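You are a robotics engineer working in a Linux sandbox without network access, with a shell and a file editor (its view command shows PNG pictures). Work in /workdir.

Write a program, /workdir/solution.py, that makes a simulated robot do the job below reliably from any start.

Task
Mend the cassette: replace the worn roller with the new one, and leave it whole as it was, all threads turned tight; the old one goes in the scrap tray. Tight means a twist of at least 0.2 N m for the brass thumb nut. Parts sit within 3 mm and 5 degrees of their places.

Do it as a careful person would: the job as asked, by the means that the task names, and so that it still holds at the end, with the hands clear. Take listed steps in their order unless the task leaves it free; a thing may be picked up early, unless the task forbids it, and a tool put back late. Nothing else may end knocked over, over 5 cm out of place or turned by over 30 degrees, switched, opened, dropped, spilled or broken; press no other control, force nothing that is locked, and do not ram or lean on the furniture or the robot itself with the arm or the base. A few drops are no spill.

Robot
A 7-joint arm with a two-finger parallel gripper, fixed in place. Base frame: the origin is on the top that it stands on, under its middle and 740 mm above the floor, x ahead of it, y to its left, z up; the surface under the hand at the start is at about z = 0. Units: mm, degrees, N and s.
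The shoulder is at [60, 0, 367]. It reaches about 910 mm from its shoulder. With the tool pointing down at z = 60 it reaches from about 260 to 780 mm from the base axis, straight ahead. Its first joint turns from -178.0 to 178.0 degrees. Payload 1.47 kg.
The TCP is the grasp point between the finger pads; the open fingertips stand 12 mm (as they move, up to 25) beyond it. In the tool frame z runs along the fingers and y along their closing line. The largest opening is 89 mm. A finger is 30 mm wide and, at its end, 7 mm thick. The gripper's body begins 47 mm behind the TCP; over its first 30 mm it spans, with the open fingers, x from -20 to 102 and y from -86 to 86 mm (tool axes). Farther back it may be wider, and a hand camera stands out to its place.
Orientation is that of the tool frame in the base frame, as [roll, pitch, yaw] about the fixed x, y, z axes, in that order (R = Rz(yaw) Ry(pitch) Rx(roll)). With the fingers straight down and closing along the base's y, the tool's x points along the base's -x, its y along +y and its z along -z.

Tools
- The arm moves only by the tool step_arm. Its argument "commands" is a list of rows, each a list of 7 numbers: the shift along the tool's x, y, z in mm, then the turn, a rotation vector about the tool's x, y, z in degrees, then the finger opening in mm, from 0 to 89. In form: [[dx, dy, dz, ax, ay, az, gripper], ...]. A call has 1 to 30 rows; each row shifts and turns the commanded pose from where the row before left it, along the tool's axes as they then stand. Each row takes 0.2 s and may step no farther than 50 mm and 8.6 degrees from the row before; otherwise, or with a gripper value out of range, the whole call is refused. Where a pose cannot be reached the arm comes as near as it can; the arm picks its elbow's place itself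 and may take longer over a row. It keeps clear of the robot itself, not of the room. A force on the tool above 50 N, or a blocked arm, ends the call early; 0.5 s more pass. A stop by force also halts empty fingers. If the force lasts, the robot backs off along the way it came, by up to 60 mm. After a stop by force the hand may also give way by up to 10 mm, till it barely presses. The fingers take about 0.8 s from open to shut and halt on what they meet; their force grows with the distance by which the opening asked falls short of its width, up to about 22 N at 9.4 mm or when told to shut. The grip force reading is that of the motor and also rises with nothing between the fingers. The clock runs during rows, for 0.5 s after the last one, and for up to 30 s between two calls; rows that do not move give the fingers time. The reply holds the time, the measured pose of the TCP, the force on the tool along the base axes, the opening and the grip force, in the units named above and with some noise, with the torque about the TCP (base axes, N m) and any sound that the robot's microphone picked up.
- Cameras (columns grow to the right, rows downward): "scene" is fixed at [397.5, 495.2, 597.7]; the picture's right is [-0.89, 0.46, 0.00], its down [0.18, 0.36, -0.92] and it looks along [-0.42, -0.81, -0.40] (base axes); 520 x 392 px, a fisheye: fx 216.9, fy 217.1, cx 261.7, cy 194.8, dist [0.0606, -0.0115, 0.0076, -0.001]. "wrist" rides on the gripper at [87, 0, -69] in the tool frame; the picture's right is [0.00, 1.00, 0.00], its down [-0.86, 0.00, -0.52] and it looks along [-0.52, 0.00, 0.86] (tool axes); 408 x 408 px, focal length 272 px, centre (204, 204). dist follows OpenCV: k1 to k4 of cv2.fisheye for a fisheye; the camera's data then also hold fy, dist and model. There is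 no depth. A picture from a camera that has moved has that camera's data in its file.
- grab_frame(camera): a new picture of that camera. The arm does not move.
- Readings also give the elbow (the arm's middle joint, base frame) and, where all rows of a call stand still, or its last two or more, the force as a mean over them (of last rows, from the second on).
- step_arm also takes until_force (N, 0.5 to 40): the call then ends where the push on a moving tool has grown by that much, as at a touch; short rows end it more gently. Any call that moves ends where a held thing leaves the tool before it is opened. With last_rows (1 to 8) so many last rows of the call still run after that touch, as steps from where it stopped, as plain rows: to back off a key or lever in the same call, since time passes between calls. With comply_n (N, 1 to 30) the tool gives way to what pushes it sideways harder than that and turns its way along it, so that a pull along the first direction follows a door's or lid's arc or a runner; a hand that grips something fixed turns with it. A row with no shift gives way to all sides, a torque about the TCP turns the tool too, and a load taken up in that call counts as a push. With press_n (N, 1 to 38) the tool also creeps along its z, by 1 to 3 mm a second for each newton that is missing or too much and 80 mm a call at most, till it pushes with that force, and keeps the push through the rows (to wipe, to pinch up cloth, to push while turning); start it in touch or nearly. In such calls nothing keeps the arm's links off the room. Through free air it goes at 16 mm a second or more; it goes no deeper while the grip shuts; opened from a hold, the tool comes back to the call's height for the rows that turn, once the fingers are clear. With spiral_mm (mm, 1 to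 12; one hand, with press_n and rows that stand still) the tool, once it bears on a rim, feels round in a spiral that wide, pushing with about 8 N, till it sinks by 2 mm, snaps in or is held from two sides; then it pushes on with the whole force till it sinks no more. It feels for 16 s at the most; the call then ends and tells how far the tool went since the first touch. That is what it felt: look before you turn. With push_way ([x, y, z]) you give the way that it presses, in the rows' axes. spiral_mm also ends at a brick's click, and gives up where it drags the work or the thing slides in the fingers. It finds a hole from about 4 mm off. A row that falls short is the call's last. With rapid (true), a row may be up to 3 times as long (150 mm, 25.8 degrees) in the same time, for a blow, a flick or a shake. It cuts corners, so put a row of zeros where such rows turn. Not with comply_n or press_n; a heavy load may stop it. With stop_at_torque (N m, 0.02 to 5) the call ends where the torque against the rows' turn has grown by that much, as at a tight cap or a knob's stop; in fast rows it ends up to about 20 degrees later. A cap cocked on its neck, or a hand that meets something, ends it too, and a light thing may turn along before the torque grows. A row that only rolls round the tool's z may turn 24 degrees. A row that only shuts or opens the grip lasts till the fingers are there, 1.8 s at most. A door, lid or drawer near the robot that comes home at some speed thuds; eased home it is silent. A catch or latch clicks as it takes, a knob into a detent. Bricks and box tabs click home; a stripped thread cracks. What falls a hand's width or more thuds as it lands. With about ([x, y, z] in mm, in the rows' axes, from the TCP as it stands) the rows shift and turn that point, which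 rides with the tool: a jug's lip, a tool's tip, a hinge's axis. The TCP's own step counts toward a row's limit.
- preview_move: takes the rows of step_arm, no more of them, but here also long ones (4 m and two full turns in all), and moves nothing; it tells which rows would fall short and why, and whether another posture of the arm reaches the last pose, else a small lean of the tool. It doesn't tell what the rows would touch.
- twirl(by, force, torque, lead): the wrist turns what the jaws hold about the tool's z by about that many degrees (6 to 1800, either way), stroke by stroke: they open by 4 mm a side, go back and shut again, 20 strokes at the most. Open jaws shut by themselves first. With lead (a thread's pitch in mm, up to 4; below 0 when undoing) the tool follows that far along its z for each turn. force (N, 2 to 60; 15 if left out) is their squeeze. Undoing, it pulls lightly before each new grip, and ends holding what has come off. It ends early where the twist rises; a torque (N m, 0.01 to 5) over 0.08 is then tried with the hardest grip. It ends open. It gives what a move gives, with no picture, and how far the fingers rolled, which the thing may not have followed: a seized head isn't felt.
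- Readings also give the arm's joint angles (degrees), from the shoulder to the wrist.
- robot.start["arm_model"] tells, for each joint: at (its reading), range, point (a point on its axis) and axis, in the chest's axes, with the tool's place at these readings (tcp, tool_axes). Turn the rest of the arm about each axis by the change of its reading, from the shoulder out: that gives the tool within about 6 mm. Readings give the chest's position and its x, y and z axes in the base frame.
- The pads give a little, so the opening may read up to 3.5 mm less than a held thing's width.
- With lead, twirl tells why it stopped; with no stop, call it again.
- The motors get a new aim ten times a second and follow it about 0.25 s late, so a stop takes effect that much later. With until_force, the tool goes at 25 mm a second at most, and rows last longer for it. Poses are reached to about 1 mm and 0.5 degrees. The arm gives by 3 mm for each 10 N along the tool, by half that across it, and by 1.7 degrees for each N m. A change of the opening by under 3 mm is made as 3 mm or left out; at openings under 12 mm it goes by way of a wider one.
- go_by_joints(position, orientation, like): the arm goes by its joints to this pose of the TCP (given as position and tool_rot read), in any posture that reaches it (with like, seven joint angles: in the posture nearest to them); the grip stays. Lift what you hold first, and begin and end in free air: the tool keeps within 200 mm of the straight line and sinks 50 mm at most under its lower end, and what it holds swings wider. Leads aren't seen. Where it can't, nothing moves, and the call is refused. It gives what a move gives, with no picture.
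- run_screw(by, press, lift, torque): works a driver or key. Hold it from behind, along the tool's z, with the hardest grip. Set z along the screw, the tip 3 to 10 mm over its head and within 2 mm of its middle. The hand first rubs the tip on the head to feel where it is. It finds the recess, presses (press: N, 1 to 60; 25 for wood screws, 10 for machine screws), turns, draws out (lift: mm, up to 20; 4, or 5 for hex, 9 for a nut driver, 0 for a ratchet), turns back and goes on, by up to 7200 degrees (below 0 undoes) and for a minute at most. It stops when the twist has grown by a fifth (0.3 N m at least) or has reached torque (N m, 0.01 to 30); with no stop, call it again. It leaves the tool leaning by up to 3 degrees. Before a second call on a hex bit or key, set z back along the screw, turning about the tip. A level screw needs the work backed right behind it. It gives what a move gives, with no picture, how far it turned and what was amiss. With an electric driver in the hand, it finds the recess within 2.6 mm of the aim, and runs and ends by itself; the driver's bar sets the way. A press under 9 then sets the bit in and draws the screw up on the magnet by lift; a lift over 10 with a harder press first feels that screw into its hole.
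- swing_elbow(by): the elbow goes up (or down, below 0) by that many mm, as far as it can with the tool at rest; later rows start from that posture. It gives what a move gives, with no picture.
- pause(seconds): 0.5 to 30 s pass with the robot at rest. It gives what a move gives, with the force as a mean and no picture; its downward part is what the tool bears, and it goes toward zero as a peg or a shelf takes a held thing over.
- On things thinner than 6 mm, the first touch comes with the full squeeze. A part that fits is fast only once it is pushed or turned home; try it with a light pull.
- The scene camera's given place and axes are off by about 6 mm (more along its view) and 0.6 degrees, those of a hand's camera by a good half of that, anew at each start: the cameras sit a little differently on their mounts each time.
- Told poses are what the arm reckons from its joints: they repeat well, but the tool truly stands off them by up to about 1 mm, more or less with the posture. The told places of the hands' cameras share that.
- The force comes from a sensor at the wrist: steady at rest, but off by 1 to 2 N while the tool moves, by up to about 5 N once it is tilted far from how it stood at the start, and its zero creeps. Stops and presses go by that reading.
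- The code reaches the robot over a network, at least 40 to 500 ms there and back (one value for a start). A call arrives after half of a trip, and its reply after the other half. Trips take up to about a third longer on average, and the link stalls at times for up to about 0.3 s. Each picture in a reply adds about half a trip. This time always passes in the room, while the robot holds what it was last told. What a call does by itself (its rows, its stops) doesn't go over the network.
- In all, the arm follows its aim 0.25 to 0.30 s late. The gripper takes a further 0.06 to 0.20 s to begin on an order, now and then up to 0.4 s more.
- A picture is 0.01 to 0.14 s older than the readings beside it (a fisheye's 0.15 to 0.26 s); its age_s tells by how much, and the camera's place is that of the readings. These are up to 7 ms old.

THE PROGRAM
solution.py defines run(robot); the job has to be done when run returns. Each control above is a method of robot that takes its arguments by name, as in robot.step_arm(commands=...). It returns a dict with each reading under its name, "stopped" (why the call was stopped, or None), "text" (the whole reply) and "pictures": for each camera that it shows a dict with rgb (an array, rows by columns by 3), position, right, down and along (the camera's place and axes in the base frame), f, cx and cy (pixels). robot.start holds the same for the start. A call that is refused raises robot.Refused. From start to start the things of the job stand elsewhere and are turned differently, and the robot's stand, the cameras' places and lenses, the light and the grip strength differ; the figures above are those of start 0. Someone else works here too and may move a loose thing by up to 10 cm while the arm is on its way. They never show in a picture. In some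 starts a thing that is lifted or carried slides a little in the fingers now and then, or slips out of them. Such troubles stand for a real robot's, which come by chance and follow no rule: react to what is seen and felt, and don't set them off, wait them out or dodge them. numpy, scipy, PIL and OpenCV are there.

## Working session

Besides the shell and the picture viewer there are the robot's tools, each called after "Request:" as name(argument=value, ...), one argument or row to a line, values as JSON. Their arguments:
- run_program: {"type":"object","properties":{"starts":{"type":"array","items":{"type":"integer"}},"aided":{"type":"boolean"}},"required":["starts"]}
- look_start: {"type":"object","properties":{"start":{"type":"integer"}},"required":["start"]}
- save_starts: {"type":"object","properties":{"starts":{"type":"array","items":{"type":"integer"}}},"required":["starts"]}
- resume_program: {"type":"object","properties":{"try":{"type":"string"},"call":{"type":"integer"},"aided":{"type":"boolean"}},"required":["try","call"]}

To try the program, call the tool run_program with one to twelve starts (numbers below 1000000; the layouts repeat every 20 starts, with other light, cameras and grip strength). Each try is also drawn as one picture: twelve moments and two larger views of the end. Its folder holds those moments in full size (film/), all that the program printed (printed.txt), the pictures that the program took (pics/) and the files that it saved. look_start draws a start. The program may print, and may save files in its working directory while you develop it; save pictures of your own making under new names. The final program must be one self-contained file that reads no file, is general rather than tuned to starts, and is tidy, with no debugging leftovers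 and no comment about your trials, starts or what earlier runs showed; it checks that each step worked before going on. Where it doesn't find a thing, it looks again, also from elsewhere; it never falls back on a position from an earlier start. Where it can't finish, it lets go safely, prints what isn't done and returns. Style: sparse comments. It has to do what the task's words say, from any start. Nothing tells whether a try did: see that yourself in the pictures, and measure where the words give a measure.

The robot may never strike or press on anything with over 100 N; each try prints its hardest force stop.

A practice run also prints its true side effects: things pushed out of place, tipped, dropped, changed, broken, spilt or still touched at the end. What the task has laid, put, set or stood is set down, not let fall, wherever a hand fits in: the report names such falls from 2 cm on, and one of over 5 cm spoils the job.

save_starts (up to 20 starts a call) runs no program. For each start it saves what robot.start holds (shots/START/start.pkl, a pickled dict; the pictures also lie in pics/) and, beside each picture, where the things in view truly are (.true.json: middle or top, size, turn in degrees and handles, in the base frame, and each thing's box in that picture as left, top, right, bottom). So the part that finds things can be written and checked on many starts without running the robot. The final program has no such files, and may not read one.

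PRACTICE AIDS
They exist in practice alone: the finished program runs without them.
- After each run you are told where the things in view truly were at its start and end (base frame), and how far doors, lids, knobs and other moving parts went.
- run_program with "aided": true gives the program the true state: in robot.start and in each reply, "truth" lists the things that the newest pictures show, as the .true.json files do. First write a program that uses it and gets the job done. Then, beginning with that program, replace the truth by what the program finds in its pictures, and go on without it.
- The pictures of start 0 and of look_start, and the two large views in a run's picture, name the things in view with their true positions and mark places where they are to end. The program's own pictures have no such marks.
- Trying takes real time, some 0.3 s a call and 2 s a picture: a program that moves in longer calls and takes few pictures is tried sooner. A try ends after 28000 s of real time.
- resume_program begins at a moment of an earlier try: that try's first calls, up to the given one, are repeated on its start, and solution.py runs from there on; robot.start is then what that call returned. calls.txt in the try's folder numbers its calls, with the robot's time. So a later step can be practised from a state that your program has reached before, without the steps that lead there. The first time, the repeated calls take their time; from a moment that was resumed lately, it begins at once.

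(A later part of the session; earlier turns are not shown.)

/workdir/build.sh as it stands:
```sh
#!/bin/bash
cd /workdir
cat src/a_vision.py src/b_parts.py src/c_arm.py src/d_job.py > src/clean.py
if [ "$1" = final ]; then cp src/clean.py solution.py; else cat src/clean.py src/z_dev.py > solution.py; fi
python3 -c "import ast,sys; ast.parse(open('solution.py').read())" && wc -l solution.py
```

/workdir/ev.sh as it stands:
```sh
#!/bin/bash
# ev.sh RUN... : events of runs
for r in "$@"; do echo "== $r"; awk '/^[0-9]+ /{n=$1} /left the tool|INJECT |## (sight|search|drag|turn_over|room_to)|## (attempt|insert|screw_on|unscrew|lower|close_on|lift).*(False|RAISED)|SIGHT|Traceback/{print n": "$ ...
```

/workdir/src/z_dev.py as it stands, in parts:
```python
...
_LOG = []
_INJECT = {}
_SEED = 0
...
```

Request:
run_program(
  starts=[226,227,228,231],
  aided=true,
)

```text
start 226: the program ran to its end; ended at 572 s after 313 calls; force stops 0; side effects: none; picture: runs/030_start226/film.png
truly, at the start (base frame, mm): roller middle [220.0, 330.0, 44.0], turned 0.0 degrees; roller middle [300.0, 330.0, 44.0], turned 0.0 degrees; roller middle [546.0, 444.0, 27.0], turned -134.0 degrees; roller middle [500.0, 330.0, 44.0], turned 0.0 degrees; keeper bar middle [360.0, 298.0, 54.0], turned 0.0 degrees; keeper bar middle [360.0, 362.0, 54.0], turned 0.0 degrees; brass thumb nut middle [360.0, 298.0, 64.0], turned 0.0 degrees; brass thumb nut middle [360.0, 362.0, 64.0], turned 0.0 degrees; worn roller middle [420.0, 330.0, 44.0], turned 0.0 degrees; scrap tray top [60.0, 310.0, 4.0], turned 0.0 degrees; scrap tray middle [60.0, 310.0, 20.0], turned 0.0 degrees; leaflet middle [240.0, 555.0, 133.0], turned 17.0 degrees
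truly, at the end (base frame, mm): roller middle [220.0, 330.0, 44.0], turned 0.0 degrees; roller middle [300.0, 330.0, 44.0], turned 0.0 degrees; roller middle [421.0, 329.0, 44.0], turned 0.0 degrees; roller middle [500.0, 330.0, 44.0], turned 0.0 degrees; keeper bar middle [386.0, 100.0, 4.0], turned 0.0 degrees; keeper bar middle [366.0, 150.0, 4.0], turned 0.0 degrees; brass thumb nut middle [362.0, 204.0, 6.0], turned -132.0 degrees; brass thumb nut middle [421.0, 204.0, 6.0], turned -149.0 degrees; worn roller middle [60.0, 311.0, 31.0], turned 0.0 degrees; scrap tray top [60.0, 310.0, 4.0], turned 0.0 degrees; roller stand middle [650.0, 290.0, 20.0], turned 0.0 degrees; leaflet middle [240.0, 555.0, 133.0], turned 17.0 degrees; scrap tray middle [60.0, 310.0, 20.0], turned 0.0 degrees
Done. Twists: 0.00 and 0.00 N m.

start 227: the program ran to its end; ended at 628 s after 367 calls; force stops 0; side effects: none; picture: runs/030_start227/film.png
truly, at the start (base frame, mm): roller middle [280.0, 480.0, 44.0], turned -90.0 degrees; roller middle [280.0, 400.0, 44.0], turned -90.0 degrees; roller middle [127.0, 476.0, 27.0], turned 22.0 degrees; roller middle [280.0, 200.0, 44.0], turned -90.0 degrees; keeper bar middle [248.0, 340.0, 54.0], turned -90.0 degrees; keeper bar middle [312.0, 340.0, 54.0], turned -90.0 degrees; brass thumb nut middle [248.0, 340.0, 64.0], turned -90.0 degrees; brass thumb nut middle [312.0, 340.0, 64.0], turned -90.0 degrees; worn roller middle [280.0, 280.0, 44.0], turned -90.0 degrees; scrap tray top [260.0, 640.0, 4.0], turned -90.0 degrees; leaflet middle [563.0, 382.0, 133.0], turned -85.0 degrees; scrap tray middle [260.0, 640.0, 20.0], turned -90.0 degrees; roller stand middle [240.0, 50.0, 20.0], turned -90.0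 degrees
truly, at the end (base frame, mm): roller middle [280.0, 480.0, 44.0], turned -90.0 degrees; roller middle [280.0, 400.0, 44.0], turned -90.0 degrees; roller middle [281.0, 280.0, 44.0], turned -89.0 degrees; roller middle [280.0, 200.0, 44.0], turned -90.0 degrees; keeper bar middle [-11.0, 412.0, 4.0], turned -90.0 degrees; keeper bar middle [39.0, 415.0, 4.0], turned -90.0 degrees; brass thumb nut middle [153.0, 370.0, 6.0], turned -25.0 degrees; brass thumb nut middle [93.0, 371.0, 6.0], turned -37.0 degrees; worn roller middle [259.0, 639.0, 31.0], turned -90.0 degrees; scrap tray top [260.0, 640.0, 4.0], turned -90.0 degrees; roller stand middle [240.0, 50.0, 20.0], turned -90.0 degrees; leaflet middle [563.0, 382.0, 133.0], turned -85.0 degrees; scrap tray middle [260.0, 640.0, 20.0], turned -90.0 degrees
Done. Twists: 0.00 and 0.00 N m.

start 228: the program ran to its end; ended at 589 s after 293 calls; force stops 0; side effects: none; picture: runs/030_start228/film.png
truly, at the start (base frame, mm): roller middle [280.0, 480.0, 44.0], turned -90.0 degrees; roller middle [280.0, 400.0, 44.0], turned -90.0 degrees; roller middle [427.0, 33.0, 27.0], turned -2.0 degrees; roller middle [280.0, 200.0, 44.0], turned -90.0 degrees; keeper bar middle [248.0, 340.0, 54.0], turned -90.0 degrees; keeper bar middle [312.0, 340.0, 54.0], turned -90.0 degrees; brass thumb nut middle [248.0, 340.0, 64.0], turned -90.0 degrees; brass thumb nut middle [312.0, 340.0, 64.0], turned -90.0 degrees; worn roller middle [280.0, 280.0, 44.0], turned -90.0 degrees; scrap tray top [260.0, 640.0, 4.0], turned -90.0 degrees; roller stand middle [240.0, 50.0, 20.0], turned -90.0 degrees; leaflet middle [498.0, 419.0, 133.0], turned -84.0 degrees
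truly, at the end (base frame, mm): roller middle [280.0, 480.0, 44.0], turned -90.0 degrees; roller middle [280.0, 400.0, 44.0], turned -90.0 degrees; roller middle [280.0, 280.0, 44.0], turned 90.0 degrees; roller middle [280.0, 200.0, 44.0], turned -90.0 degrees; keeper bar middle [50.0, 414.0, 4.0], turned -90.0 degrees; keeper bar middle [100.0, 415.0, 4.0], turned -90.0 degrees; brass thumb nut middle [155.0, 370.0, 6.0], turned 43.0 degrees; brass thumb nut middle [154.0, 430.0, 6.0], turned 35.0 degrees; worn roller middle [259.0, 641.0, 31.0], turned -180.0 degrees; scrap tray top [260.0, 640.0, 4.0], turned -90.0 degrees; leaflet middle [498.0, 419.0, 133.0], turned -84.0 degrees; roller stand middle [240.0, 50.0, 20.0], turned -90.0 degrees; scrap tray middle [260.0, 640.0, 20.0], turned -90.0 degrees
Done. Twists: 0.00 and 0.00 N m.

start 231: the program ran to its end; ended at 624 s after 349 calls; force stops 0; side effects: none; picture: runs/030_start231/film.png
truly, at the start (base frame, mm): roller middle [270.0, 330.0, 44.0], turned 0.0 degrees; roller middle [350.0, 330.0, 44.0], turned 0.0 degrees; roller middle [739.0, 108.0, 27.0], turned -36.0 degrees; roller middle [550.0, 330.0, 44.0], turned 0.0 degrees; keeper bar middle [410.0, 298.0, 54.0], turned 0.0 degrees; keeper bar middle [410.0, 362.0, 54.0], turned 0.0 degrees; brass thumb nut middle [410.0, 298.0, 64.0], turned 0.0 degrees; brass thumb nut middle [410.0, 362.0, 64.0], turned 0.0 degrees; worn roller middle [470.0, 330.0, 44.0], turned 0.0 degrees; scrap tray top [110.0, 310.0, 4.0], turned 0.0 degrees; roller stand middle [700.0, 290.0, 20.0], turned 0.0 degrees; leaflet middle [451.0, 568.0, 133.0], turned -11.0 degrees; scrap tray middle [110.0, 310.0, 20.0], turned 0.0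 degrees
truly, at the end (base frame, mm): roller middle [270.0, 330.0, 44.0], turned 0.0 degrees; roller middle [350.0, 330.0, 44.0], turned 0.0 degrees; roller middle [470.0, 330.0, 44.0], turned 0.0 degrees; roller middle [550.0, 330.0, 44.0], turned 0.0 degrees; keeper bar middle [411.0, 100.0, 4.0], turned 0.0 degrees; keeper bar middle [412.0, 149.0, 4.0], turned 0.0 degrees; brass thumb nut middle [411.0, 205.0, 6.0], turned -126.0 degrees; brass thumb nut middle [351.0, 204.0, 6.0], turned -108.0 degrees; worn roller middle [109.0, 309.0, 31.0], turned 180.0 degrees; scrap tray top [110.0, 310.0, 4.0], turned 0.0 degrees; leaflet middle [451.0, 568.0, 133.0], turned -11.0 degrees; roller stand middle [700.0, 290.0, 20.0], turned 0.0 degrees; scrap tray middle [110.0, 310.0, 20.0], turned 0.0 degrees
Done. Twists: 0.00 and 0.00 N m.
```

```bash
cd /workdir && W=135 ./ev.sh 030_start226 030_start227 030_start228 030_start231 | grep -v "## sight\|## attempt" | sed 's/held (.*//' | awk '!/err None/ || ++n<25'
```

```text
== 030_start226
199: INJECT new roller on at [ 60. -24.  87.]
201:   ## insert (new roller) RAISED Dropped()
215: SIGHT 215 new roller truth [([60.0, -100.0, 30.0], -95, 90)] err [0.6, -1.0, 0.2]
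225: SIGHT 225 new roller truth [([60.0, -100.0, 30.0], -95, 90)] err [0.3, -0.8, 0.1]
234:   ## insert (new roller) -> False 
251: 251 t476 go<rise<lift<pick_up 3 [592.8, 198.6, 102.5] [180.0, -0.1, -61.7] LEFT
252:   ## lift (new roller) RAISED Dropped()
264: SIGHT 264 new roller truth [([265.0, 191.0, 30.0], -59, 92)] err [-0.4, -0.7, 0.6]
275: SIGHT 275 new roller truth [([265.0, 191.0, 30.0], -59, 92)] err [-0.1, -0.8, -0.0]
285:   ## insert (new roller) -> False 
== 030_start227
187: INJECT new roller on at [-60.  24.  87.]
189:   ## insert (new roller) RAISED Dropped()
201: SIGHT 201 new roller truth [([-4.0, 86.0, 27.0], -106, 35)] err [-0.9, -0.6, 0.2]
212: INJECT new roller on at [-60.  47.  87.]
214:   ## insert (new roller) RAISED Dropped()
227: SIGHT 227 new roller truth [([-56.0, 171.0, 27.0], 177, 133)] err [-0.7, -1.6, -0.7]
235:   ## close_on (new roller) -> False 
243:   ## close_on (new roller) -> False 
254:   ## drag (new roller) -> None 
264:   ## close_on (new roller) -> False 
273:   ## close_on (new roller) -> False 
283:   ## drag (new roller) -> None 
297: SIGHT 297 new roller truth [([-40.0, 170.0, 27.0], 177, 169)] err [0.6, -0.1, 0.2]
305: INJECT new roller on at [-60.  48.  87.]
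307:   ## insert (new roller) RAISED Dropped()
319: SIGHT 319 new roller truth [([-55.0, 85.0, 30.0], -173, 124)] err [-0.5, -0.4, -0.7]
328: SIGHT 328 new roller truth [([-55.0, 85.0, 30.0], -173, 124)] err [0.3, -0.6, -0.6]
338:   ## insert (new roller) -> False 
== 030_start228
190: INJECT new roller on at [-59.   0. 108.]
192:   ## insert (new roller) RAISED Dropped()
204: SIGHT 204 new roller truth [([-60.0, 1.0, 43.0], 0, 90)] err None
210: INJECT new roller on at [-60.  -0.  43.]
212:   ## lift (new roller) RAISED Dropped()
226: SIGHT 226 new roller truth [([-60.0, 1.0, 43.0], 0, 90)] err None
233: INJECT new roller on at [-60.  -0.  44.]
235:   ## lift (new roller) RAISED Dropped()
249: SIGHT 249 new roller truth [([-60.0, 2.0, 43.0], 0, 90)] err None
256: INJECT new roller on at [-60.   0.  44.]
258:   ## lift (new roller) RAISED Dropped()
272: SIGHT 272 new roller truth [([-60.0, 2.0, 43.0], 0, 90)] err None
== 030_start231
198: INJECT new roller on at [60. 48. 86.]
200:   ## insert (new roller) RAISED Dropped()
215: SIGHT 215 new roller truth [([65.0, 123.0, 29.0], 104, 74)] err [0.6, -0.0, 0.4]
226: SIGHT 226 new roller truth [([65.0, 123.0, 29.0], 104, 74)] err [0.4, 0.1, 0.3]
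232:   ## insert (new roller) -> False 
250: INJECT new roller on at [60. 47. 87.]
252:   ## insert (new roller) RAISED Dropped()
265: SIGHT 265 new roller truth [([54.0, 154.0, 29.0], 107, 106)] err None
274:   ## close_on (new roller) -> False 
281:   ## close_on (new roller) -> False 
291: SIGHT 291 new roller truth [([54.0, 154.0, 29.0], 107, 106)] err None
302: SIGHT 302 new roller truth [([54.0, 154.0, 29.0], 107, 106)] err [0.8, 0.3, -0.8]
302:   ## search (new roller) -> <[465.8 176.3  29.2] y-105.7 X[-0.18 -0.64  0.75] Z[0.56 0.57 0.61]> 
313: SIGHT 313 new roller truth [([54.0, 154.0, 29.0], 107, 106)] err [0.4, 0.2, 0.8]
321:   ## insert (new roller) -> False 
```

```bash
cd /workdir && ./build.sh && sed -i "s/^_INJECT = {}/_INJECT = {'nut':.6,'bar':.6,'roller':.3}/" solution.py
```

```text
1691 solution.py
```

Request:
run_program(
  starts=[224,229,232,233,235,236,237,220],
  aided=true,
)

```text
start 224: the program ran to its end; ended at 890 s after 469 calls; force stops 0; side effects: none; picture: runs/031_start224/film.png
truly, at the start (base frame, mm): roller middle [330.0, 530.0, 44.0], turned -90.0 degrees; roller middle [330.0, 450.0, 44.0], turned -90.0 degrees; roller middle [431.0, 200.0, 27.0], turned 72.0 degrees; roller middle [330.0, 250.0, 44.0], turned -90.0 degrees; keeper bar middle [298.0, 390.0, 54.0], turned -90.0 degrees; keeper bar middle [362.0, 390.0, 54.0], turned -90.0 degrees; brass thumb nut middle [298.0, 390.0, 64.0], turned -90.0 degrees; brass thumb nut middle [362.0, 390.0, 64.0], turned -90.0 degrees; worn roller middle [330.0, 330.0, 44.0], turned -90.0 degrees; scrap tray top [310.0, 690.0, 4.0], turned -90.0 degrees; leaflet middle [605.0, 406.0, 133.0], turned -85.0 degrees; roller stand middle [290.0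, 100.0, 20.0], turned -90.0 degrees
truly, at the end (base frame, mm): roller middle [330.0, 530.0, 44.0], turned -90.0 degrees; roller middle [330.0, 450.0, 44.0], turned -90.0 degrees; roller middle [330.0, 330.0, 44.0], turned 90.0 degrees; roller middle [330.0, 250.0, 44.0], turned -90.0 degrees; keeper bar middle [298.0, 391.0, 54.0], turned -90.0 degrees; keeper bar middle [362.0, 391.0, 54.0], turned -90.0 degrees; brass thumb nut middle [298.0, 390.0, 64.0], turned 22.0 degrees; brass thumb nut middle [362.0, 390.0, 64.0], turned 8.0 degrees; worn roller middle [309.0, 691.0, 31.0], turned -90.0 degrees; scrap tray top [310.0, 690.0, 4.0], turned -90.0 degrees; leaflet middle [605.0, 406.0, 133.0], turned -85.0 degrees; scrap tray middle [310.0, 690.0, 20.0], turned -90.0 degrees; roller stand middle [290.0, 100.0, 20.0], turned -90.0 degrees
Done. Twists: 0.31 and 0.33 N m.

start 229: the program ran to its end; ended at 1037 s after 571 calls; force stops 0; side effects: none; picture: runs/031_start229/film.png
truly, at the start (base frame, mm): roller middle [530.0, 170.0, 44.0], turned 180.0 degrees; roller middle [450.0, 170.0, 44.0], turned 180.0 degrees; roller middle [190.0, 458.0, 27.0], turned 111.0 degrees; roller middle [250.0, 170.0, 44.0], turned 180.0 degrees; keeper bar middle [390.0, 202.0, 54.0], turned -180.0 degrees; keeper bar middle [390.0, 138.0, 54.0], turned -180.0 degrees; brass thumb nut middle [390.0, 202.0, 64.0], turned -180.0 degrees; brass thumb nut middle [390.0, 138.0, 64.0], turned -180.0 degrees; worn roller middle [330.0, 170.0, 44.0], turned 180.0 degrees; scrap tray top [690.0, 190.0, 4.0], turned 180.0 degrees; scrap tray middle [690.0, 190.0, 20.0], turned 180.0 degrees; leaflet middle [520.0, -81.0, 133.0], turned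 170.0 degrees
truly, at the end (base frame, mm): roller middle [530.0, 170.0, 44.0], turned 180.0 degrees; roller middle [450.0, 170.0, 44.0], turned 180.0 degrees; roller middle [330.0, 170.0, 44.0], turned 180.0 degrees; roller middle [250.0, 170.0, 44.0], turned 180.0 degrees; keeper bar middle [390.0, 202.0, 54.0], turned 180.0 degrees; keeper bar middle [391.0, 138.0, 54.0], turned 180.0 degrees; brass thumb nut middle [390.0, 202.0, 64.0], turned -136.0 degrees; brass thumb nut middle [390.0, 138.0, 64.0], turned 169.0 degrees; worn roller middle [675.0, 190.0, 31.0], turned -90.0 degrees; scrap tray top [690.0, 190.0, 4.0], turned -180.0 degrees; leaflet middle [520.0, -81.0, 133.0], turned 170.0 degrees; scrap tray middle [690.0, 190.0, 20.0], turned -180.0 degrees; roller stand middle [100.0, 210.0, 20.0], turned 180.0 degrees
Done. Twists: 0.30 and 0.32 N m.

start 232: the program ran to its end; ended at 387 s after 276 calls; force stops 0; side effects: cassette nut0 on the floor; picture: runs/031_start232/film.png
truly, at the start (base frame, mm): roller middle [330.0, 330.0, 44.0], turned -90.0 degrees; roller middle [330.0, 250.0, 44.0], turned -90.0 degrees; roller middle [280.0, -207.0, 27.0], turned 51.0 degrees; roller middle [330.0, 50.0, 44.0], turned -90.0 degrees; keeper bar middle [298.0, 190.0, 54.0], turned -90.0 degrees; keeper bar middle [362.0, 190.0, 54.0], turned -90.0 degrees; brass thumb nut middle [298.0, 190.0, 64.0], turned -90.0 degrees; brass thumb nut middle [362.0, 190.0, 64.0], turned -90.0 degrees; worn roller middle [330.0, 130.0, 44.0], turned -90.0 degrees; scrap tray top [310.0, 490.0, 4.0], turned -90.0 degrees; leaflet middle [581.0, 186.0, 133.0], turned -79.0 degrees
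truly, at the end (base frame, mm): roller middle [330.0, 330.0, 44.0], turned -90.0 degrees; roller middle [330.0, 250.0, 44.0], turned -90.0 degrees; roller middle [280.0, -207.0, 27.0], turned 51.0 degrees; roller middle [330.0, 50.0, 44.0], turned -90.0 degrees; keeper bar middle [298.0, 190.0, 54.0], turned -90.0 degrees; keeper bar middle [362.0, 190.0, 54.0], turned -90.0 degrees; brass thumb nut middle [-1162.0, 538.0, -726.0], turned 171.0 degrees; brass thumb nut middle [362.0, 190.0, 64.0], turned -90.0 degrees; worn roller middle [330.0, 130.0, 44.0], turned -90.0 degrees; scrap tray top [310.0, 490.0, 4.0], turned -90.0 degrees
Stopped: the thumb nut was not found. Not done: take off the thumb nuts; take off the keeper bars; put the worn roller in the tray; put in the new roller; put back the keeper bars; screw on the thumb nuts; check the cassette.

start 233: the program ran to its end; ended at 1652 s after 1094 calls; force stops 0; side effects: none; picture: runs/031_start233/film.png
truly, at the start (base frame, mm): roller middle [270.0, 330.0, 44.0], turned 0.0 degrees; roller middle [350.0, 330.0, 44.0], turned 0.0 degrees; roller middle [510.0, 146.0, 27.0], turned -145.0 degrees; roller middle [550.0, 330.0, 44.0], turned 0.0 degrees; keeper bar middle [410.0, 298.0, 54.0], turned 0.0 degrees; keeper bar middle [410.0, 362.0, 54.0], turned 0.0 degrees; brass thumb nut middle [410.0, 298.0, 64.0], turned 0.0 degrees; brass thumb nut middle [410.0, 362.0, 64.0], turned 0.0 degrees; worn roller middle [470.0, 330.0, 44.0], turned 0.0 degrees; scrap tray top [110.0, 310.0, 4.0], turned 0.0 degrees; scrap tray middle [110.0, 310.0, 20.0], turned 0.0 degrees; leaflet middle [479.0, 583.0, 133.0], turned 1.0 degrees
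truly, at the end (base frame, mm): roller middle [270.0, 330.0, 44.0], turned 1.0 degrees; roller middle [350.0, 330.0, 44.0], turned 0.0 degrees; roller middle [471.0, 330.0, 44.0], turned 180.0 degrees; roller middle [550.0, 330.0, 44.0], turned 0.0 degrees; keeper bar middle [290.0, 358.0, 65.0], turned 1.0 degrees; keeper bar middle [411.0, 362.0, 54.0], turned 0.0 degrees; worn roller middle [111.0, 311.0, 31.0], turned 0.0 degrees; scrap tray top [110.0, 310.0, 4.0], turned 0.0 degrees; roller stand middle [700.0, 290.0, 20.0], turned 0.0 degrees
Stopped: the keeper bar was not found. Not done: put back the keeper bars; screw on the thumb nuts; check the cassette.

start 235: the program ran to its end; ended at 756 s after 408 calls; force stops 0; side effects: none; picture: runs/031_start235/film.png
truly, at the start (base frame, mm): roller middle [320.0, 280.0, 44.0], turned 0.0 degrees; roller middle [400.0, 280.0, 44.0], turned 0.0 degrees; roller middle [716.0, 365.0, 27.0], turned 7.0 degrees; roller middle [600.0, 280.0, 44.0], turned 0.0 degrees; keeper bar middle [460.0, 248.0, 54.0], turned 0.0 degrees; keeper bar middle [460.0, 312.0, 54.0], turned 0.0 degrees; brass thumb nut middle [460.0, 248.0, 64.0], turned 0.0 degrees; brass thumb nut middle [460.0, 312.0, 64.0], turned 0.0 degrees; worn roller middle [520.0, 280.0, 44.0], turned 0.0 degrees; scrap tray top [160.0, 260.0, 4.0], turned 0.0 degrees; scrap tray middle [160.0, 260.0, 20.0], turned 0.0 degrees
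truly, at the end (base frame, mm): roller middle [320.0, 280.0, 44.0], turned 0.0 degrees; roller middle [400.0, 280.0, 44.0], turned 0.0 degrees; roller middle [731.0, 321.0, 30.0], turned 104.0 degrees; roller middle [600.0, 280.0, 44.0], turned 0.0 degrees; keeper bar middle [460.0, 50.0, 4.0], turned 0.0 degrees; keeper bar middle [459.0, 100.0, 4.0], turned 0.0 degrees; brass thumb nut middle [460.0, 154.0, 6.0], turned -108.0 degrees; brass thumb nut middle [520.0, 154.0, 6.0], turned -105.0 degrees; worn roller middle [162.0, 258.0, 31.0], turned 0.0 degrees; scrap tray top [160.0, 260.0, 4.0], turned 0.0 degrees; roller stand middle [751.0, 236.0, 20.0], turned 3.0 degrees; leaflet middle [575.0, 536.0, 133.0], turned 7.0 degrees
Stopped: the arm could not get where it had to. Not done: put in the new roller; put back the keeper bars; screw on the thumb nuts; check the cassette.

start 236: the program ran to its end; ended at 1053 s after 603 calls; force stops 0; side effects: none; picture: runs/031_start236/film.png
truly, at the start (base frame, mm): roller middle [630.0, 70.0, 44.0], turned 180.0 degrees; roller middle [550.0, 70.0, 44.0], turned 180.0 degrees; roller middle [323.0, 166.0, 27.0], turned -23.0 degrees; roller middle [350.0, 70.0, 44.0], turned 180.0 degrees; keeper bar middle [490.0, 102.0, 54.0], turned -180.0 degrees; keeper bar middle [490.0, 38.0, 54.0], turned -180.0 degrees; brass thumb nut middle [490.0, 102.0, 64.0], turned -180.0 degrees; brass thumb nut middle [490.0, 38.0, 64.0], turned -180.0 degrees; worn roller middle [430.0, 70.0, 44.0], turned 180.0 degrees; scrap tray top [790.0, 90.0, 4.0], turned 180.0 degrees; leaflet middle [617.0, -123.0, 133.0], turned 179.0 degrees
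truly, at the end (base frame, mm): roller middle [630.0, 70.0, 44.0], turned 180.0 degrees; roller middle [550.0, 70.0, 44.0], turned 180.0 degrees; roller middle [430.0, 69.0, 44.0], turned 180.0 degrees; roller middle [350.0, 70.0, 44.0], turned 180.0 degrees; keeper bar middle [491.0, 102.0, 54.0], turned -180.0 degrees; keeper bar middle [491.0, 38.0, 54.0], turned -180.0 degrees; brass thumb nut middle [490.0, 102.0, 64.0], turned -165.0 degrees; brass thumb nut middle [490.0, 38.0, 64.0], turned 43.0 degrees; worn roller middle [792.0, 94.0, 31.0], turned -180.0 degrees; scrap tray top [790.0, 90.0, 4.0], turned -180.0 degrees; leaflet middle [617.0, -123.0, 133.0], turned 179.0 degrees; scrap tray middle [790.0, 90.0, 20.0], turned -180.0 degrees; roller stand middle [200.0, 110.0, 20.0], turned 180.0 degrees
Done. Twists: 0.31 and 0.36 N m.

start 237: the program ran to its end; ended at 952 s after 540 calls; force stops 0; side effects: none; picture: runs/031_start237/film.png
truly, at the start (base frame, mm): roller middle [389.0, 78.0, 44.0], turned -45.0 degrees; roller middle [445.0, 21.0, 44.0], turned -45.0 degrees; roller middle [735.0, -187.0, 27.0], turned -52.0 degrees; roller middle [587.0, -120.0, 44.0], turned -45.0 degrees; keeper bar middle [465.0, -44.0, 54.0], turned -45.0 degrees; keeper bar middle [511.0, 1.0, 54.0], turned -45.0 degrees; brass thumb nut middle [465.0, -44.0, 64.0], turned -45.0 degrees; brass thumb nut middle [511.0, 1.0, 64.0], turned -45.0 degrees; worn roller middle [530.0, -64.0, 44.0], turned -45.0 degrees; scrap tray top [262.0, 177.0, 4.0], turned -45.0 degrees; scrap tray middle [262.0, 177.0, 20.0], turned -45.0 degrees; leaflet middle [695.0, 143.0, 133.0], turned -45.0 degrees
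truly, at the end (base frame, mm): roller middle [389.0, 78.0, 44.0], turned -45.0 degrees; roller middle [445.0, 21.0, 44.0], turned -45.0 degrees; roller middle [529.0, -64.0, 44.0], turned -45.0 degrees; roller middle [587.0, -120.0, 44.0], turned -45.0 degrees; keeper bar middle [466.0, -45.0, 54.0], turned -45.0 degrees; keeper bar middle [510.0, 1.0, 54.0], turned -45.0 degrees; brass thumb nut middle [465.0, -44.0, 64.0], turned -170.0 degrees; brass thumb nut middle [511.0, 1.0, 64.0], turned -163.0 degrees; worn roller middle [261.0, 173.0, 31.0], turned -45.0 degrees; scrap tray top [262.0, 177.0, 4.0], turned -45.0 degrees; scrap tray middle [262.0, 177.0, 20.0], turned -45.0 degrees; leaflet middle [695.0, 143.0, 133.0], turned -45.0 degrees; roller stand middle [665.0, -255.0, 20.0], turned -45.0 degrees
Done. Twists: 0.31 and 0.33 N m.

start 220: the program ran to its end; ended at 964 s after 505 calls; force stops 0; side effects: none; picture: runs/031_start220/film.png
truly, at the start (base frame, mm): roller middle [608.0, 212.0, 44.0], turned -135.0 degrees; roller middle [552.0, 155.0, 44.0], turned -135.0 degrees; roller middle [497.0, -184.0, 27.0], turned -41.0 degrees; roller middle [410.0, 14.0, 44.0], turned -135.0 degrees; keeper bar middle [487.0, 136.0, 54.0], turned -135.0 degrees; keeper bar middle [532.0, 90.0, 54.0], turned -135.0 degrees; brass thumb nut middle [487.0, 136.0, 64.0], turned -135.0 degrees; brass thumb nut middle [532.0, 90.0, 64.0], turned -135.0 degrees; worn roller middle [467.0, 71.0, 44.0], turned -135.0 degrees; scrap tray top [707.0, 339.0, 4.0], turned -135.0 degrees
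truly, at the end (base frame, mm): roller middle [608.0, 212.0, 44.0], turned -135.0 degrees; roller middle [552.0, 156.0, 44.0], turned -135.0 degrees; roller middle [466.0, 70.0, 44.0], turned 45.0 degrees; roller middle [410.0, 14.0, 44.0], turned -135.0 degrees; keeper bar middle [487.0, 136.0, 54.0], turned -135.0 degrees; keeper bar middle [532.0, 91.0, 54.0], turned -135.0 degrees; brass thumb nut middle [487.0, 136.0, 64.0], turned -51.0 degrees; brass thumb nut middle [532.0, 90.0, 64.0], turned -78.0 degrees; worn roller middle [708.0, 339.0, 31.0], turned -135.0 degrees; leaflet middle [755.0, -5.0, 133.0], turned -140.0 degrees; scrap tray middle [707.0, 339.0, 20.0], turned -135.0 degrees; roller stand middle [276.0, -64.0, 20.0], turned -135.0 degrees
Done. Twists: 0.30 and 0.35 N m.
```

```bash
cd /workdir && W=150 ./ev.sh 031_start233 | grep -v "## sight\|## attempt" | sed 's/held (.*//' | awk '!/err None/ || ++n<14'
```

```text
== 031_start233
79: INJECT thumb nut off at [-0. 84. 88.]
93: SIGHT 93 thumb nut truth [([50.0, 101.0, 6.0], 137, 180)] err [-0.5, -1.1, 0.5]
101:   ## room_to_lean (thumb nut) -> <[617.9  48.8   0.2] y-25.0> 
114:   ## turn_over (thumb nut) -> True 
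129:   ## room_to_lean (thumb nut) -> <[617.9  48.8   0.2] y-25.0> 
142:   ## turn_over (thumb nut) -> True 
156:   ## room_to_lean (thumb nut) -> <[600.9 144.9   0.2] y-15.0> 
169:   ## turn_over (thumb nut) -> True 
183:   ## room_to_lean (thumb nut) -> <[473.6  72.9   0.2] y-50.0> 
196:   ## turn_over (thumb nut) -> True 
211:   ## room_to_lean (thumb nut) -> <[473.6  72.9   0.2] y-50.0> 
224:   ## turn_over (thumb nut) -> True 
239:   ## close_on (thumb nut) -> False 
251: SIGHT 251 thumb nut truth [([40.0, 206.0, 6.0], 41, 180)] err [-0.8, -0.1, 0.5]
261:   ## room_to_lean (thumb nut) -> <[ 60.  490.    0.2] y0.0> 
289:   ## turn_over (thumb nut) -> True 
346: INJECT thumb nut off at [-35.  61.  88.]
360: SIGHT 360 thumb nut truth [([-59.0, 128.0, 6.0], 107, 180)] err [-0.0, -1.5, 0.1]
370:   ## room_to_lean (thumb nut) -> <[108.8 557.9   0.2] y55.0> 
398:   ## turn_over (thumb nut) -> True 
523: INJECT keeper bar on at [-106.  -26.   87.]
525:   ## insert (keeper bar) RAISED Dropped()
538: SIGHT 538 keeper bar truth [([-120.0, -29.0, 65.0], 1, 4)] err [-30.4, -1.1, -1.7]
547: SIGHT 547 keeper bar truth [([-120.0, -29.0, 65.0], 1, 4)] err [61.9, 0.4, 7.3]
556: SIGHT 556 keeper bar truth [([-120.0, -29.0, 65.0], 1, 4)] err [-68.0, -2.3, -2.3]
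566: SIGHT 566 keeper bar truth [([-120.0, -29.0, 65.0], 1, 4)] err [56.7, 0.0, 6.7]
576: SIGHT 576 keeper bar truth [([-120.0, -29.0, 65.0], 1, 4)] err [-67.5, -1.9, -3.7]
587: SIGHT 587 keeper bar truth [([-120.0, -29.0, 65.0], 1, 4)] err None
597: SIGHT 597 keeper bar truth [([-120.0, -29.0, 65.0], 1, 4)] err None
607: SIGHT 607 keeper bar truth [([-120.0, -29.0, 65.0], 1, 4)] err [69.7, -1.7, 3.6]
607:   ## search (keeper bar) -> <[359.7 356.3  68.6] y0.8 X[1.   0.01 0.07] Z[ 0.06 -0.79 -0.62]> 
618: SIGHT 618 keeper bar truth [([-120.0, -29.0, 65.0], 1, 4)] err None
628:   ## lift (keeper bar) -> False 
639: SIGHT 639 keeper bar truth [([-120.0, -29.0, 65.0], 1, 4)] err None
649: SIGHT 649 keeper bar truth [([-120.0, -29.0, 65.0], 1, 4)] err None
658: SIGHT 658 keeper bar truth [([-120.0, -29.0, 65.0], 1, 4)] err None
667: SIGHT 667 keeper bar truth [([-120.0, -29.0, 65.0], 1, 4)] err None
677: SIGHT 677 keeper bar truth [([-120.0, -29.0, 65.0], 1, 4)] err None
687: SIGHT 687 keeper bar truth [([-120.0, -29.0, 65.0], 1, 4)] err None
698:   ## search (keeper bar) -> <[206.3 414.3   4.2] y5.6> 
712: SIGHT 712 keeper bar truth [([-120.0, -29.0, 65.0], 1, 4)] err [68.2, 0.6, 7.4]
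721: SIGHT 721 keeper bar truth [([-120.0, -29.0, 65.0], 1, 4)] err [-67.5, -1.7, -1.8]
730: SIGHT 730 keeper bar truth [([-120.0, -29.0, 65.0], 1, 4)] err [52.3, 0.1, 6.3]
740: SIGHT 740 keeper bar truth [([-120.0, -29.0, 65.0], 1, 4)] err [-71.2, -1.9, -4.5]
750: SIGHT 750 keeper bar truth [([-120.0, -29.0, 65.0], 1, 4)] err [67.7, 0.2, 6.2]
761: SIGHT 761 keeper bar truth [([-120.0, -29.0, 65.0], 1, 4)] err [-67.9, -1.7, -3.7]
761:   ## search (keeper bar) -> <[222.1 356.3  61.3] y1.1 X[1.   0.02 0.08] Z[-0.08 -0.19  0.98]> 
771: SIGHT 771 keeper bar truth [([-120.0, -29.0, 65.0], 1, 4)] err [53.7, -0.0, 7.6]
781: SIGHT 781 keeper bar truth [([-120.0, -29.0, 65.0], 1, 4)] err [-67.7, -2.0, -4.3]
790: SIGHT 790 keeper bar truth [([-120.0, -29.0, 65.0], 1, 4)] err [55.9, 0.1, 6.6]
800: SIGHT 800 keeper bar truth [([-120.0, -29.0, 65.0], 1, 4)] err [-67.6, -2.1, -4.0]
810: SIGHT 810 keeper bar truth [([-120.0, -29.0, 65.0], 1, 4)] err [55.0, 0.1, 6.4]
820: SIGHT 820 keeper bar truth [([-120.0, -29.0, 65.0], 1, 4)] err [-89.9, -2.4, -4.6]
829: SIGHT 829 keeper bar truth [([-120.0, -29.0, 65.0], 1, 4)] err None
838: SIGHT 838 keeper bar truth [([-120.0, -29.0, 65.0], 1, 4)] err None
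847: SIGHT 847 keeper bar truth [([-120.0, -29.0, 65.0], 1, 4)] err [67.5, -1.8, 3.5]
857: SIGHT 857 keeper bar truth [([-120.0, -29.0, 65.0], 1, 4)] err [-0.9, 1.3, -1.1]
857:   ## search (keeper bar) -> <[289.1 359.3  63.9] y-178.9 X[-1.   -0.02 -0.08] Z[-0.08  0.03  1.  ]> 
869: SIGHT 869 keeper bar truth [([-120.0, -29.0, 65.0], 1, 4)] err [67.9, 0.6, 6.9]
878: SIGHT 878 keeper bar truth [([-120.0, -29.0, 65.0], 1, 4)] err [-68.0, -2.1, -2.0]
888: SIGHT 888 keeper bar truth [([-120.0, -29.0, 65.0], 1, 4)] err [67.9, 0.3, 7.4]
898: SIGHT 898 keeper bar truth [([-120.0, -29.0, 65.0], 1, 4)] err [-83.8, -2.2, -5.8]
907: SIGHT 907 keeper bar truth [([-120.0, -29.0, 65.0], 1, 4)] err [55.9, 0.1, 5.6]
918: SIGHT 918 keeper bar truth [([-120.0, -29.0, 65.0], 1, 4)] err [-104.7, -2.6, -5.5]
918:   ## search (keeper bar) -> <[185.3 355.4  59.5] y1.1 X[1.   0.02 0.08] Z[-0.06 -0.51  0.86]> 
928: SIGHT 928 keeper bar truth [([-120.0, -29.0, 65.0], 1, 4)] err None
939: SIGHT 939 keeper bar truth [([-120.0, -29.0, 65.0], 1, 4)] err [67.7, -0.4, 12.7]
949: SIGHT 949 keeper bar truth [([-120.0, -29.0, 65.0], 1, 4)] err None
960: SIGHT 960 keeper bar truth [([-120.0, -29.0, 65.0], 1, 4)] err [67.8, -0.2, 7.0]
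970: SIGHT 970 keeper bar truth [([-120.0, -29.0, 65.0], 1, 4)] err [-0.2, -1.2, 1.7]
1010: SIGHT 1010 keeper bar truth [([-120.0, -29.0, 65.0], 1, 4)] err [0.1, 8.0, -8.4]
1090:   ## search (keeper bar) RAISED Failed('the keeper bar was not found')
```

```bash
cd /workdir && W=150 ./ev.sh 031_start235 031_start232 | grep -v "## sight\|## attempt" | sed 's/held (.*//' | awk '!/err None/ || ++n<8'; grep -v "PIC\|look_around" runs/031_start235/log.txt | tail -32 | cut -c1-200
```

```text
== 031_start235
122: INJECT thumb nut off at [  2. -28.  88.]
139: SIGHT 139 thumb nut truth [([-0.0, -32.0, 69.0], 140, 0)] err [0.0, -0.2, 1.0]
164: INJECT keeper bar off at [ 0. 57. 86.]
180: SIGHT 180 keeper bar truth [([-0.0, 69.0, 3.0], 0, 0)] err [-0.3, 0.8, 0.7]
188:   ## drag (keeper bar) -> None 
213: INJECT keeper bar off at [  0. -32.  87.]
227: SIGHT 227 keeper bar truth [([-1.0, -26.0, 74.0], 0, 1)] err [-0.5, -0.1, 1.8]
258: INJECT worn roller off at [60. 24. 87.]
276: SIGHT 276 worn roller truth [([60.0, 1.0, 43.0], 0, 0)] err [-0.1, -0.6, 1.3]
285: SIGHT 285 worn roller truth [([60.0, 1.0, 43.0], 0, 0)] err [0.2, -0.1, 0.4]
316: INJECT new roller on at [245. -84.  86.]
318:   ## insert (new roller) RAISED Dropped()
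331: SIGHT 331 new roller truth [([271.0, -41.0, 29.0], 104, 123)] err [0.4, 0.4, 0.2]
339:   ## close_on (new roller) -> False 
350: SIGHT 350 new roller truth [([271.0, -41.0, 29.0], 104, 123)] err [0.3, 0.7, -0.3]
359:   ## close_on (new roller) -> False 
371: SIGHT 371 new roller truth [([271.0, -41.0, 29.0], 104, 123)] err [-0.2, 0.1, 0.6]
378:   ## drag (new roller) -> None 
389: SIGHT 389 new roller truth [([271.0, -41.0, 29.0], 104, 123)] err [0.3, 0.5, 0.3]
397:   ## close_on (new roller) -> False 
== 031_start232
77: INJECT thumb nut off at [57. 62. 88.]
92: SIGHT 92 thumb nut truth [] err None
100:   ## unscrew (thumb nut) -> False 
113: SIGHT 113 thumb nut truth [] err None
125: SIGHT 125 thumb nut truth [] err None
135: SIGHT 135 thumb nut truth [] err None
146: SIGHT 146 thumb nut truth [] err None
156: SIGHT 156 thumb nut truth [] err None
166: SIGHT 166 thumb nut truth [] err None
274:   ## search (thumb nut) RAISED Failed('the thumb nut was not found')
352 t661 untwist<travel<close_on<pick_up 0 [711.1, 310.8, 200.3] [-178.1, 2.1, -116.3] F [-0.8, -0.1, 0.8] M -0.02 w 65.5 0.2 j [26, 61, -1, 44, 1, 71, 141] 
353 t668 go<travel<close_on<pick_up 30 [723.1, 318.3, 200.3] [172.8, -1.2, 106.0] F [-0.8, -0.1, 0.8] M -0.02 w 65.5 0.0 j [13, 62, 28, 47, -27, 67, -70] 
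354 t671 go<travel<close_on<pick_up 13 [729.6, 319.8, 200.5] [179.3, 9.2, -157.9] F [-0.4, -0.5, 0.2] M 0.01 w 65.5 0.1 j [8, 65, 42, 48, -41, 67, -162] 
355 t673 go<travel<close_on<pick_up 2 [729.6, 321.3, 123.9] [179.2, 9.1, -158.6] F [-0.4, -0.1, 0.4] M -0.01 w 65.5 0.0 j [8, 71, 39, 49, -42, 60, -160] 
356 t677 feel<close_on<pick_up 14 [728.7, 319.9, 57.3] [179.2, 9.1, -158.6] F [-0.8, 0.0, 0.4] M -0.01 w 65.5 0.1 j [9, 78, 37, 46, -43, 55, -161] 
357 t679 feel<close_on<pick_up 7 [729.6, 320.6, 52.8] [179.4, 9.1, -158.5] F [-0.3, 0.1, 1.1] M 0.0 w 65.5 0.5 j [10, 79, 37, 45, -43, 55, -161] stopped in row 6: the force on the tool changed by as m
358 t680 go<close_on<pick_up 1 [729.2, 320.5, 53.3] [179.2, 9.1, -158.5] F [-1.0, -0.2, 0.2] M -0.02 w 65.5 0.0 j [10, 79, 37, 45, -43, 55, -161] 
359 t682 go<rise<close_on<pick_up 2 [729.1, 319.6, 122.3] [179.2, 9.1, -158.6] F [-0.8, 0.0, 0.0] M 0.0 w 65.5 0.1 j [8, 71, 38, 50, -41, 59, -161] 
  ## close_on (new roller) -> False held (-0.83,14.02,3.53,0.00) cpu 0.0
  ## sight (new roller) -> <[730.8 321.1  30.6] y20.4 X[0.49 0.18 0.85] Z[-0.63 -0.6   0.49]> held (-0.83,14.02,3.53,0.00) cpu 3.6
SIGHT 371 new roller truth [([271.0, -41.0, 29.0], 104, 123)] err [-0.2, 0.1, 0.6]
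372 t704 grip<drag<pick_up 1 [710.6, 309.5, 200.3] [-178.0, 2.5, -117.6] F [-0.56, -0.06, 0.48] M -0.01 w 0.0 22.7 j [40, 65, -38, 44, 36, 74, 131] 
373 t705 untwist<travel<drag<pick_up 0 [710.6, 309.9, 199.9] [-177.9, 2.5, -117.7] F [-0.4, -0.2, 0.1] M 0.0 w 0.0 22.9 j [27, 60, -5, 46, 4, 70, 141] 
374 t709 go<travel<drag<pick_up 16 [731.2, 320.6, 200.4] [-175.9, -8.1, 0.1] F [-0.6, 0.1, 0.5] M -0.02 w 0.0 22.3 j [20, 60, 11, 48, -11, 63, 29] 
375 t710 go<travel<drag<pick_up 2 [730.9, 321.4, 122.8] [-176.5, -7.1, -0.2] F [-0.9, 0.4, 0.5] M -0.03 w 0.0 22.6 j [20, 68, 10, 46, -11, 57, 29] 
376 t712 feel<drag<pick_up 6 [728.5, 320.6, 107.8] [-178.1, -3.5, 0.0] F [-0.5, -0.5, 0.2] M 0.0 w 0.0 23.0 j [23, 82, 9, 21, -10, 72, 27] 
377 t714 drag<pick_up 8 [729.2, 305.9, 92.9] [-178.0, -3.7, -0.1] F [-0.7, -0.2, 0.4] M 0.0 w 0.0 23.3 j [24, 91, 10, 7, -10, 77, 25] 
378 t716 go<rise<drag<pick_up 1 [730.0, 305.2, 122.9] [-178.0, -3.7, -0.1] F [-0.1, 0.2, 1.5] M -0.01 w 0.0 22.7 j [24, 89, 10, 6, -10, 80, 25] 
  ## drag (new roller) -> None held (-0.83,14.02,3.53,0.00) cpu 0.5
  ## sight (new roller) -> <[731.3 321.5  30.3] y21.9 X[0.51 0.21 0.83] Z[-0.85 -0.02  0.53]> held (-0.83,14.02,3.53,0.00) cpu 3.8
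SIGHT 389 new roller truth [([271.0, -41.0, 29.0], 104, 123)] err [0.3, 0.5, 0.3]
390 t734 grip<close_on<pick_up 1 [710.5, 305.1, 200.4] [178.2, 2.1, 160.0] F [-0.8, -0.15, 0.39] M 0.0 w 65.5 0.0 j [25, 85, 9, 0, -9, 92, -134] 
391 t737 go<travel<close_on<pick_up 6 [729.6, 321.4, 200.9] [179.6, 8.8, -158.0] F [-0.4, -0.5, 0.4] M 0.0 w 65.5 0.1 j [28, 85, 63, -2, -64, 86, -175] 
392 t739 go<travel<close_on<pick_up 2 [730.8, 321.8, 122.0] [179.6, 8.7, -158.2] F [-0.5, -0.4, 0.6] M 0.0 w 65.5 0.1 j [30, 91, 88, -3, -88, 80, -175] 
393 t742 feel<close_on<pick_up 14 [728.3, 319.7, 57.4] [179.6, 8.8, -158.1] F [-1.2, 0.2, 0.6] M -0.02 w 65.5 0.1 j [29, 97, 87, -2, -87, 74, -175] 
394 t744 feel<close_on<pick_up 7 [728.9, 319.6, 52.4] [179.7, 8.8, -158.2] F [-1.1, 0.4, 1.0] M -0.02 w 65.5 0.0 j [28, 97, 86, -1, -87, 73, -174] stopped in row 7: the force on the tool changed by as
395 t746 go<close_on<pick_up 1 [728.7, 319.4, 52.9] [179.6, 8.8, -158.2] F [-0.7, -0.2, 0.4] M -0.01 w 65.5 0.0 j [28, 97, 87, -2, -87, 73, -175] 
396 t747 go<rise<close_on<pick_up 2 [730.8, 320.2, 99.2] [179.6, 8.8, -158.2] F [-0.6, -0.7, 0.6] M 0.0 w 65.5 0.0 j [29, 93, 89, -3, -89, 78, -175] 
397 t748 go<rise<close_on<pick_up 1 [730.8, 320.6, 122.6] [179.6, 8.3, -158.7] F [-0.7, -0.2, 0.6] M -0.01 w 65.5 0.2 j [29, 91, 88, -2, -88, 80, -174] 
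  ## close_on (new roller) -> False held (-0.83,14.02,3.53,0.00) cpu 0.0
  ## attempt (new roller) RAISED Failed('the arm could not get where it had to')
403 t756 withdraw 1 [732.1, 320.3, 294.3] [179.2, 13.4, -158.7] F [-0.34, -0.03, 0.37] M -0.02 w 88.7 0.0 j [30, 76, 87, -3, -88, 90, -175] 
```

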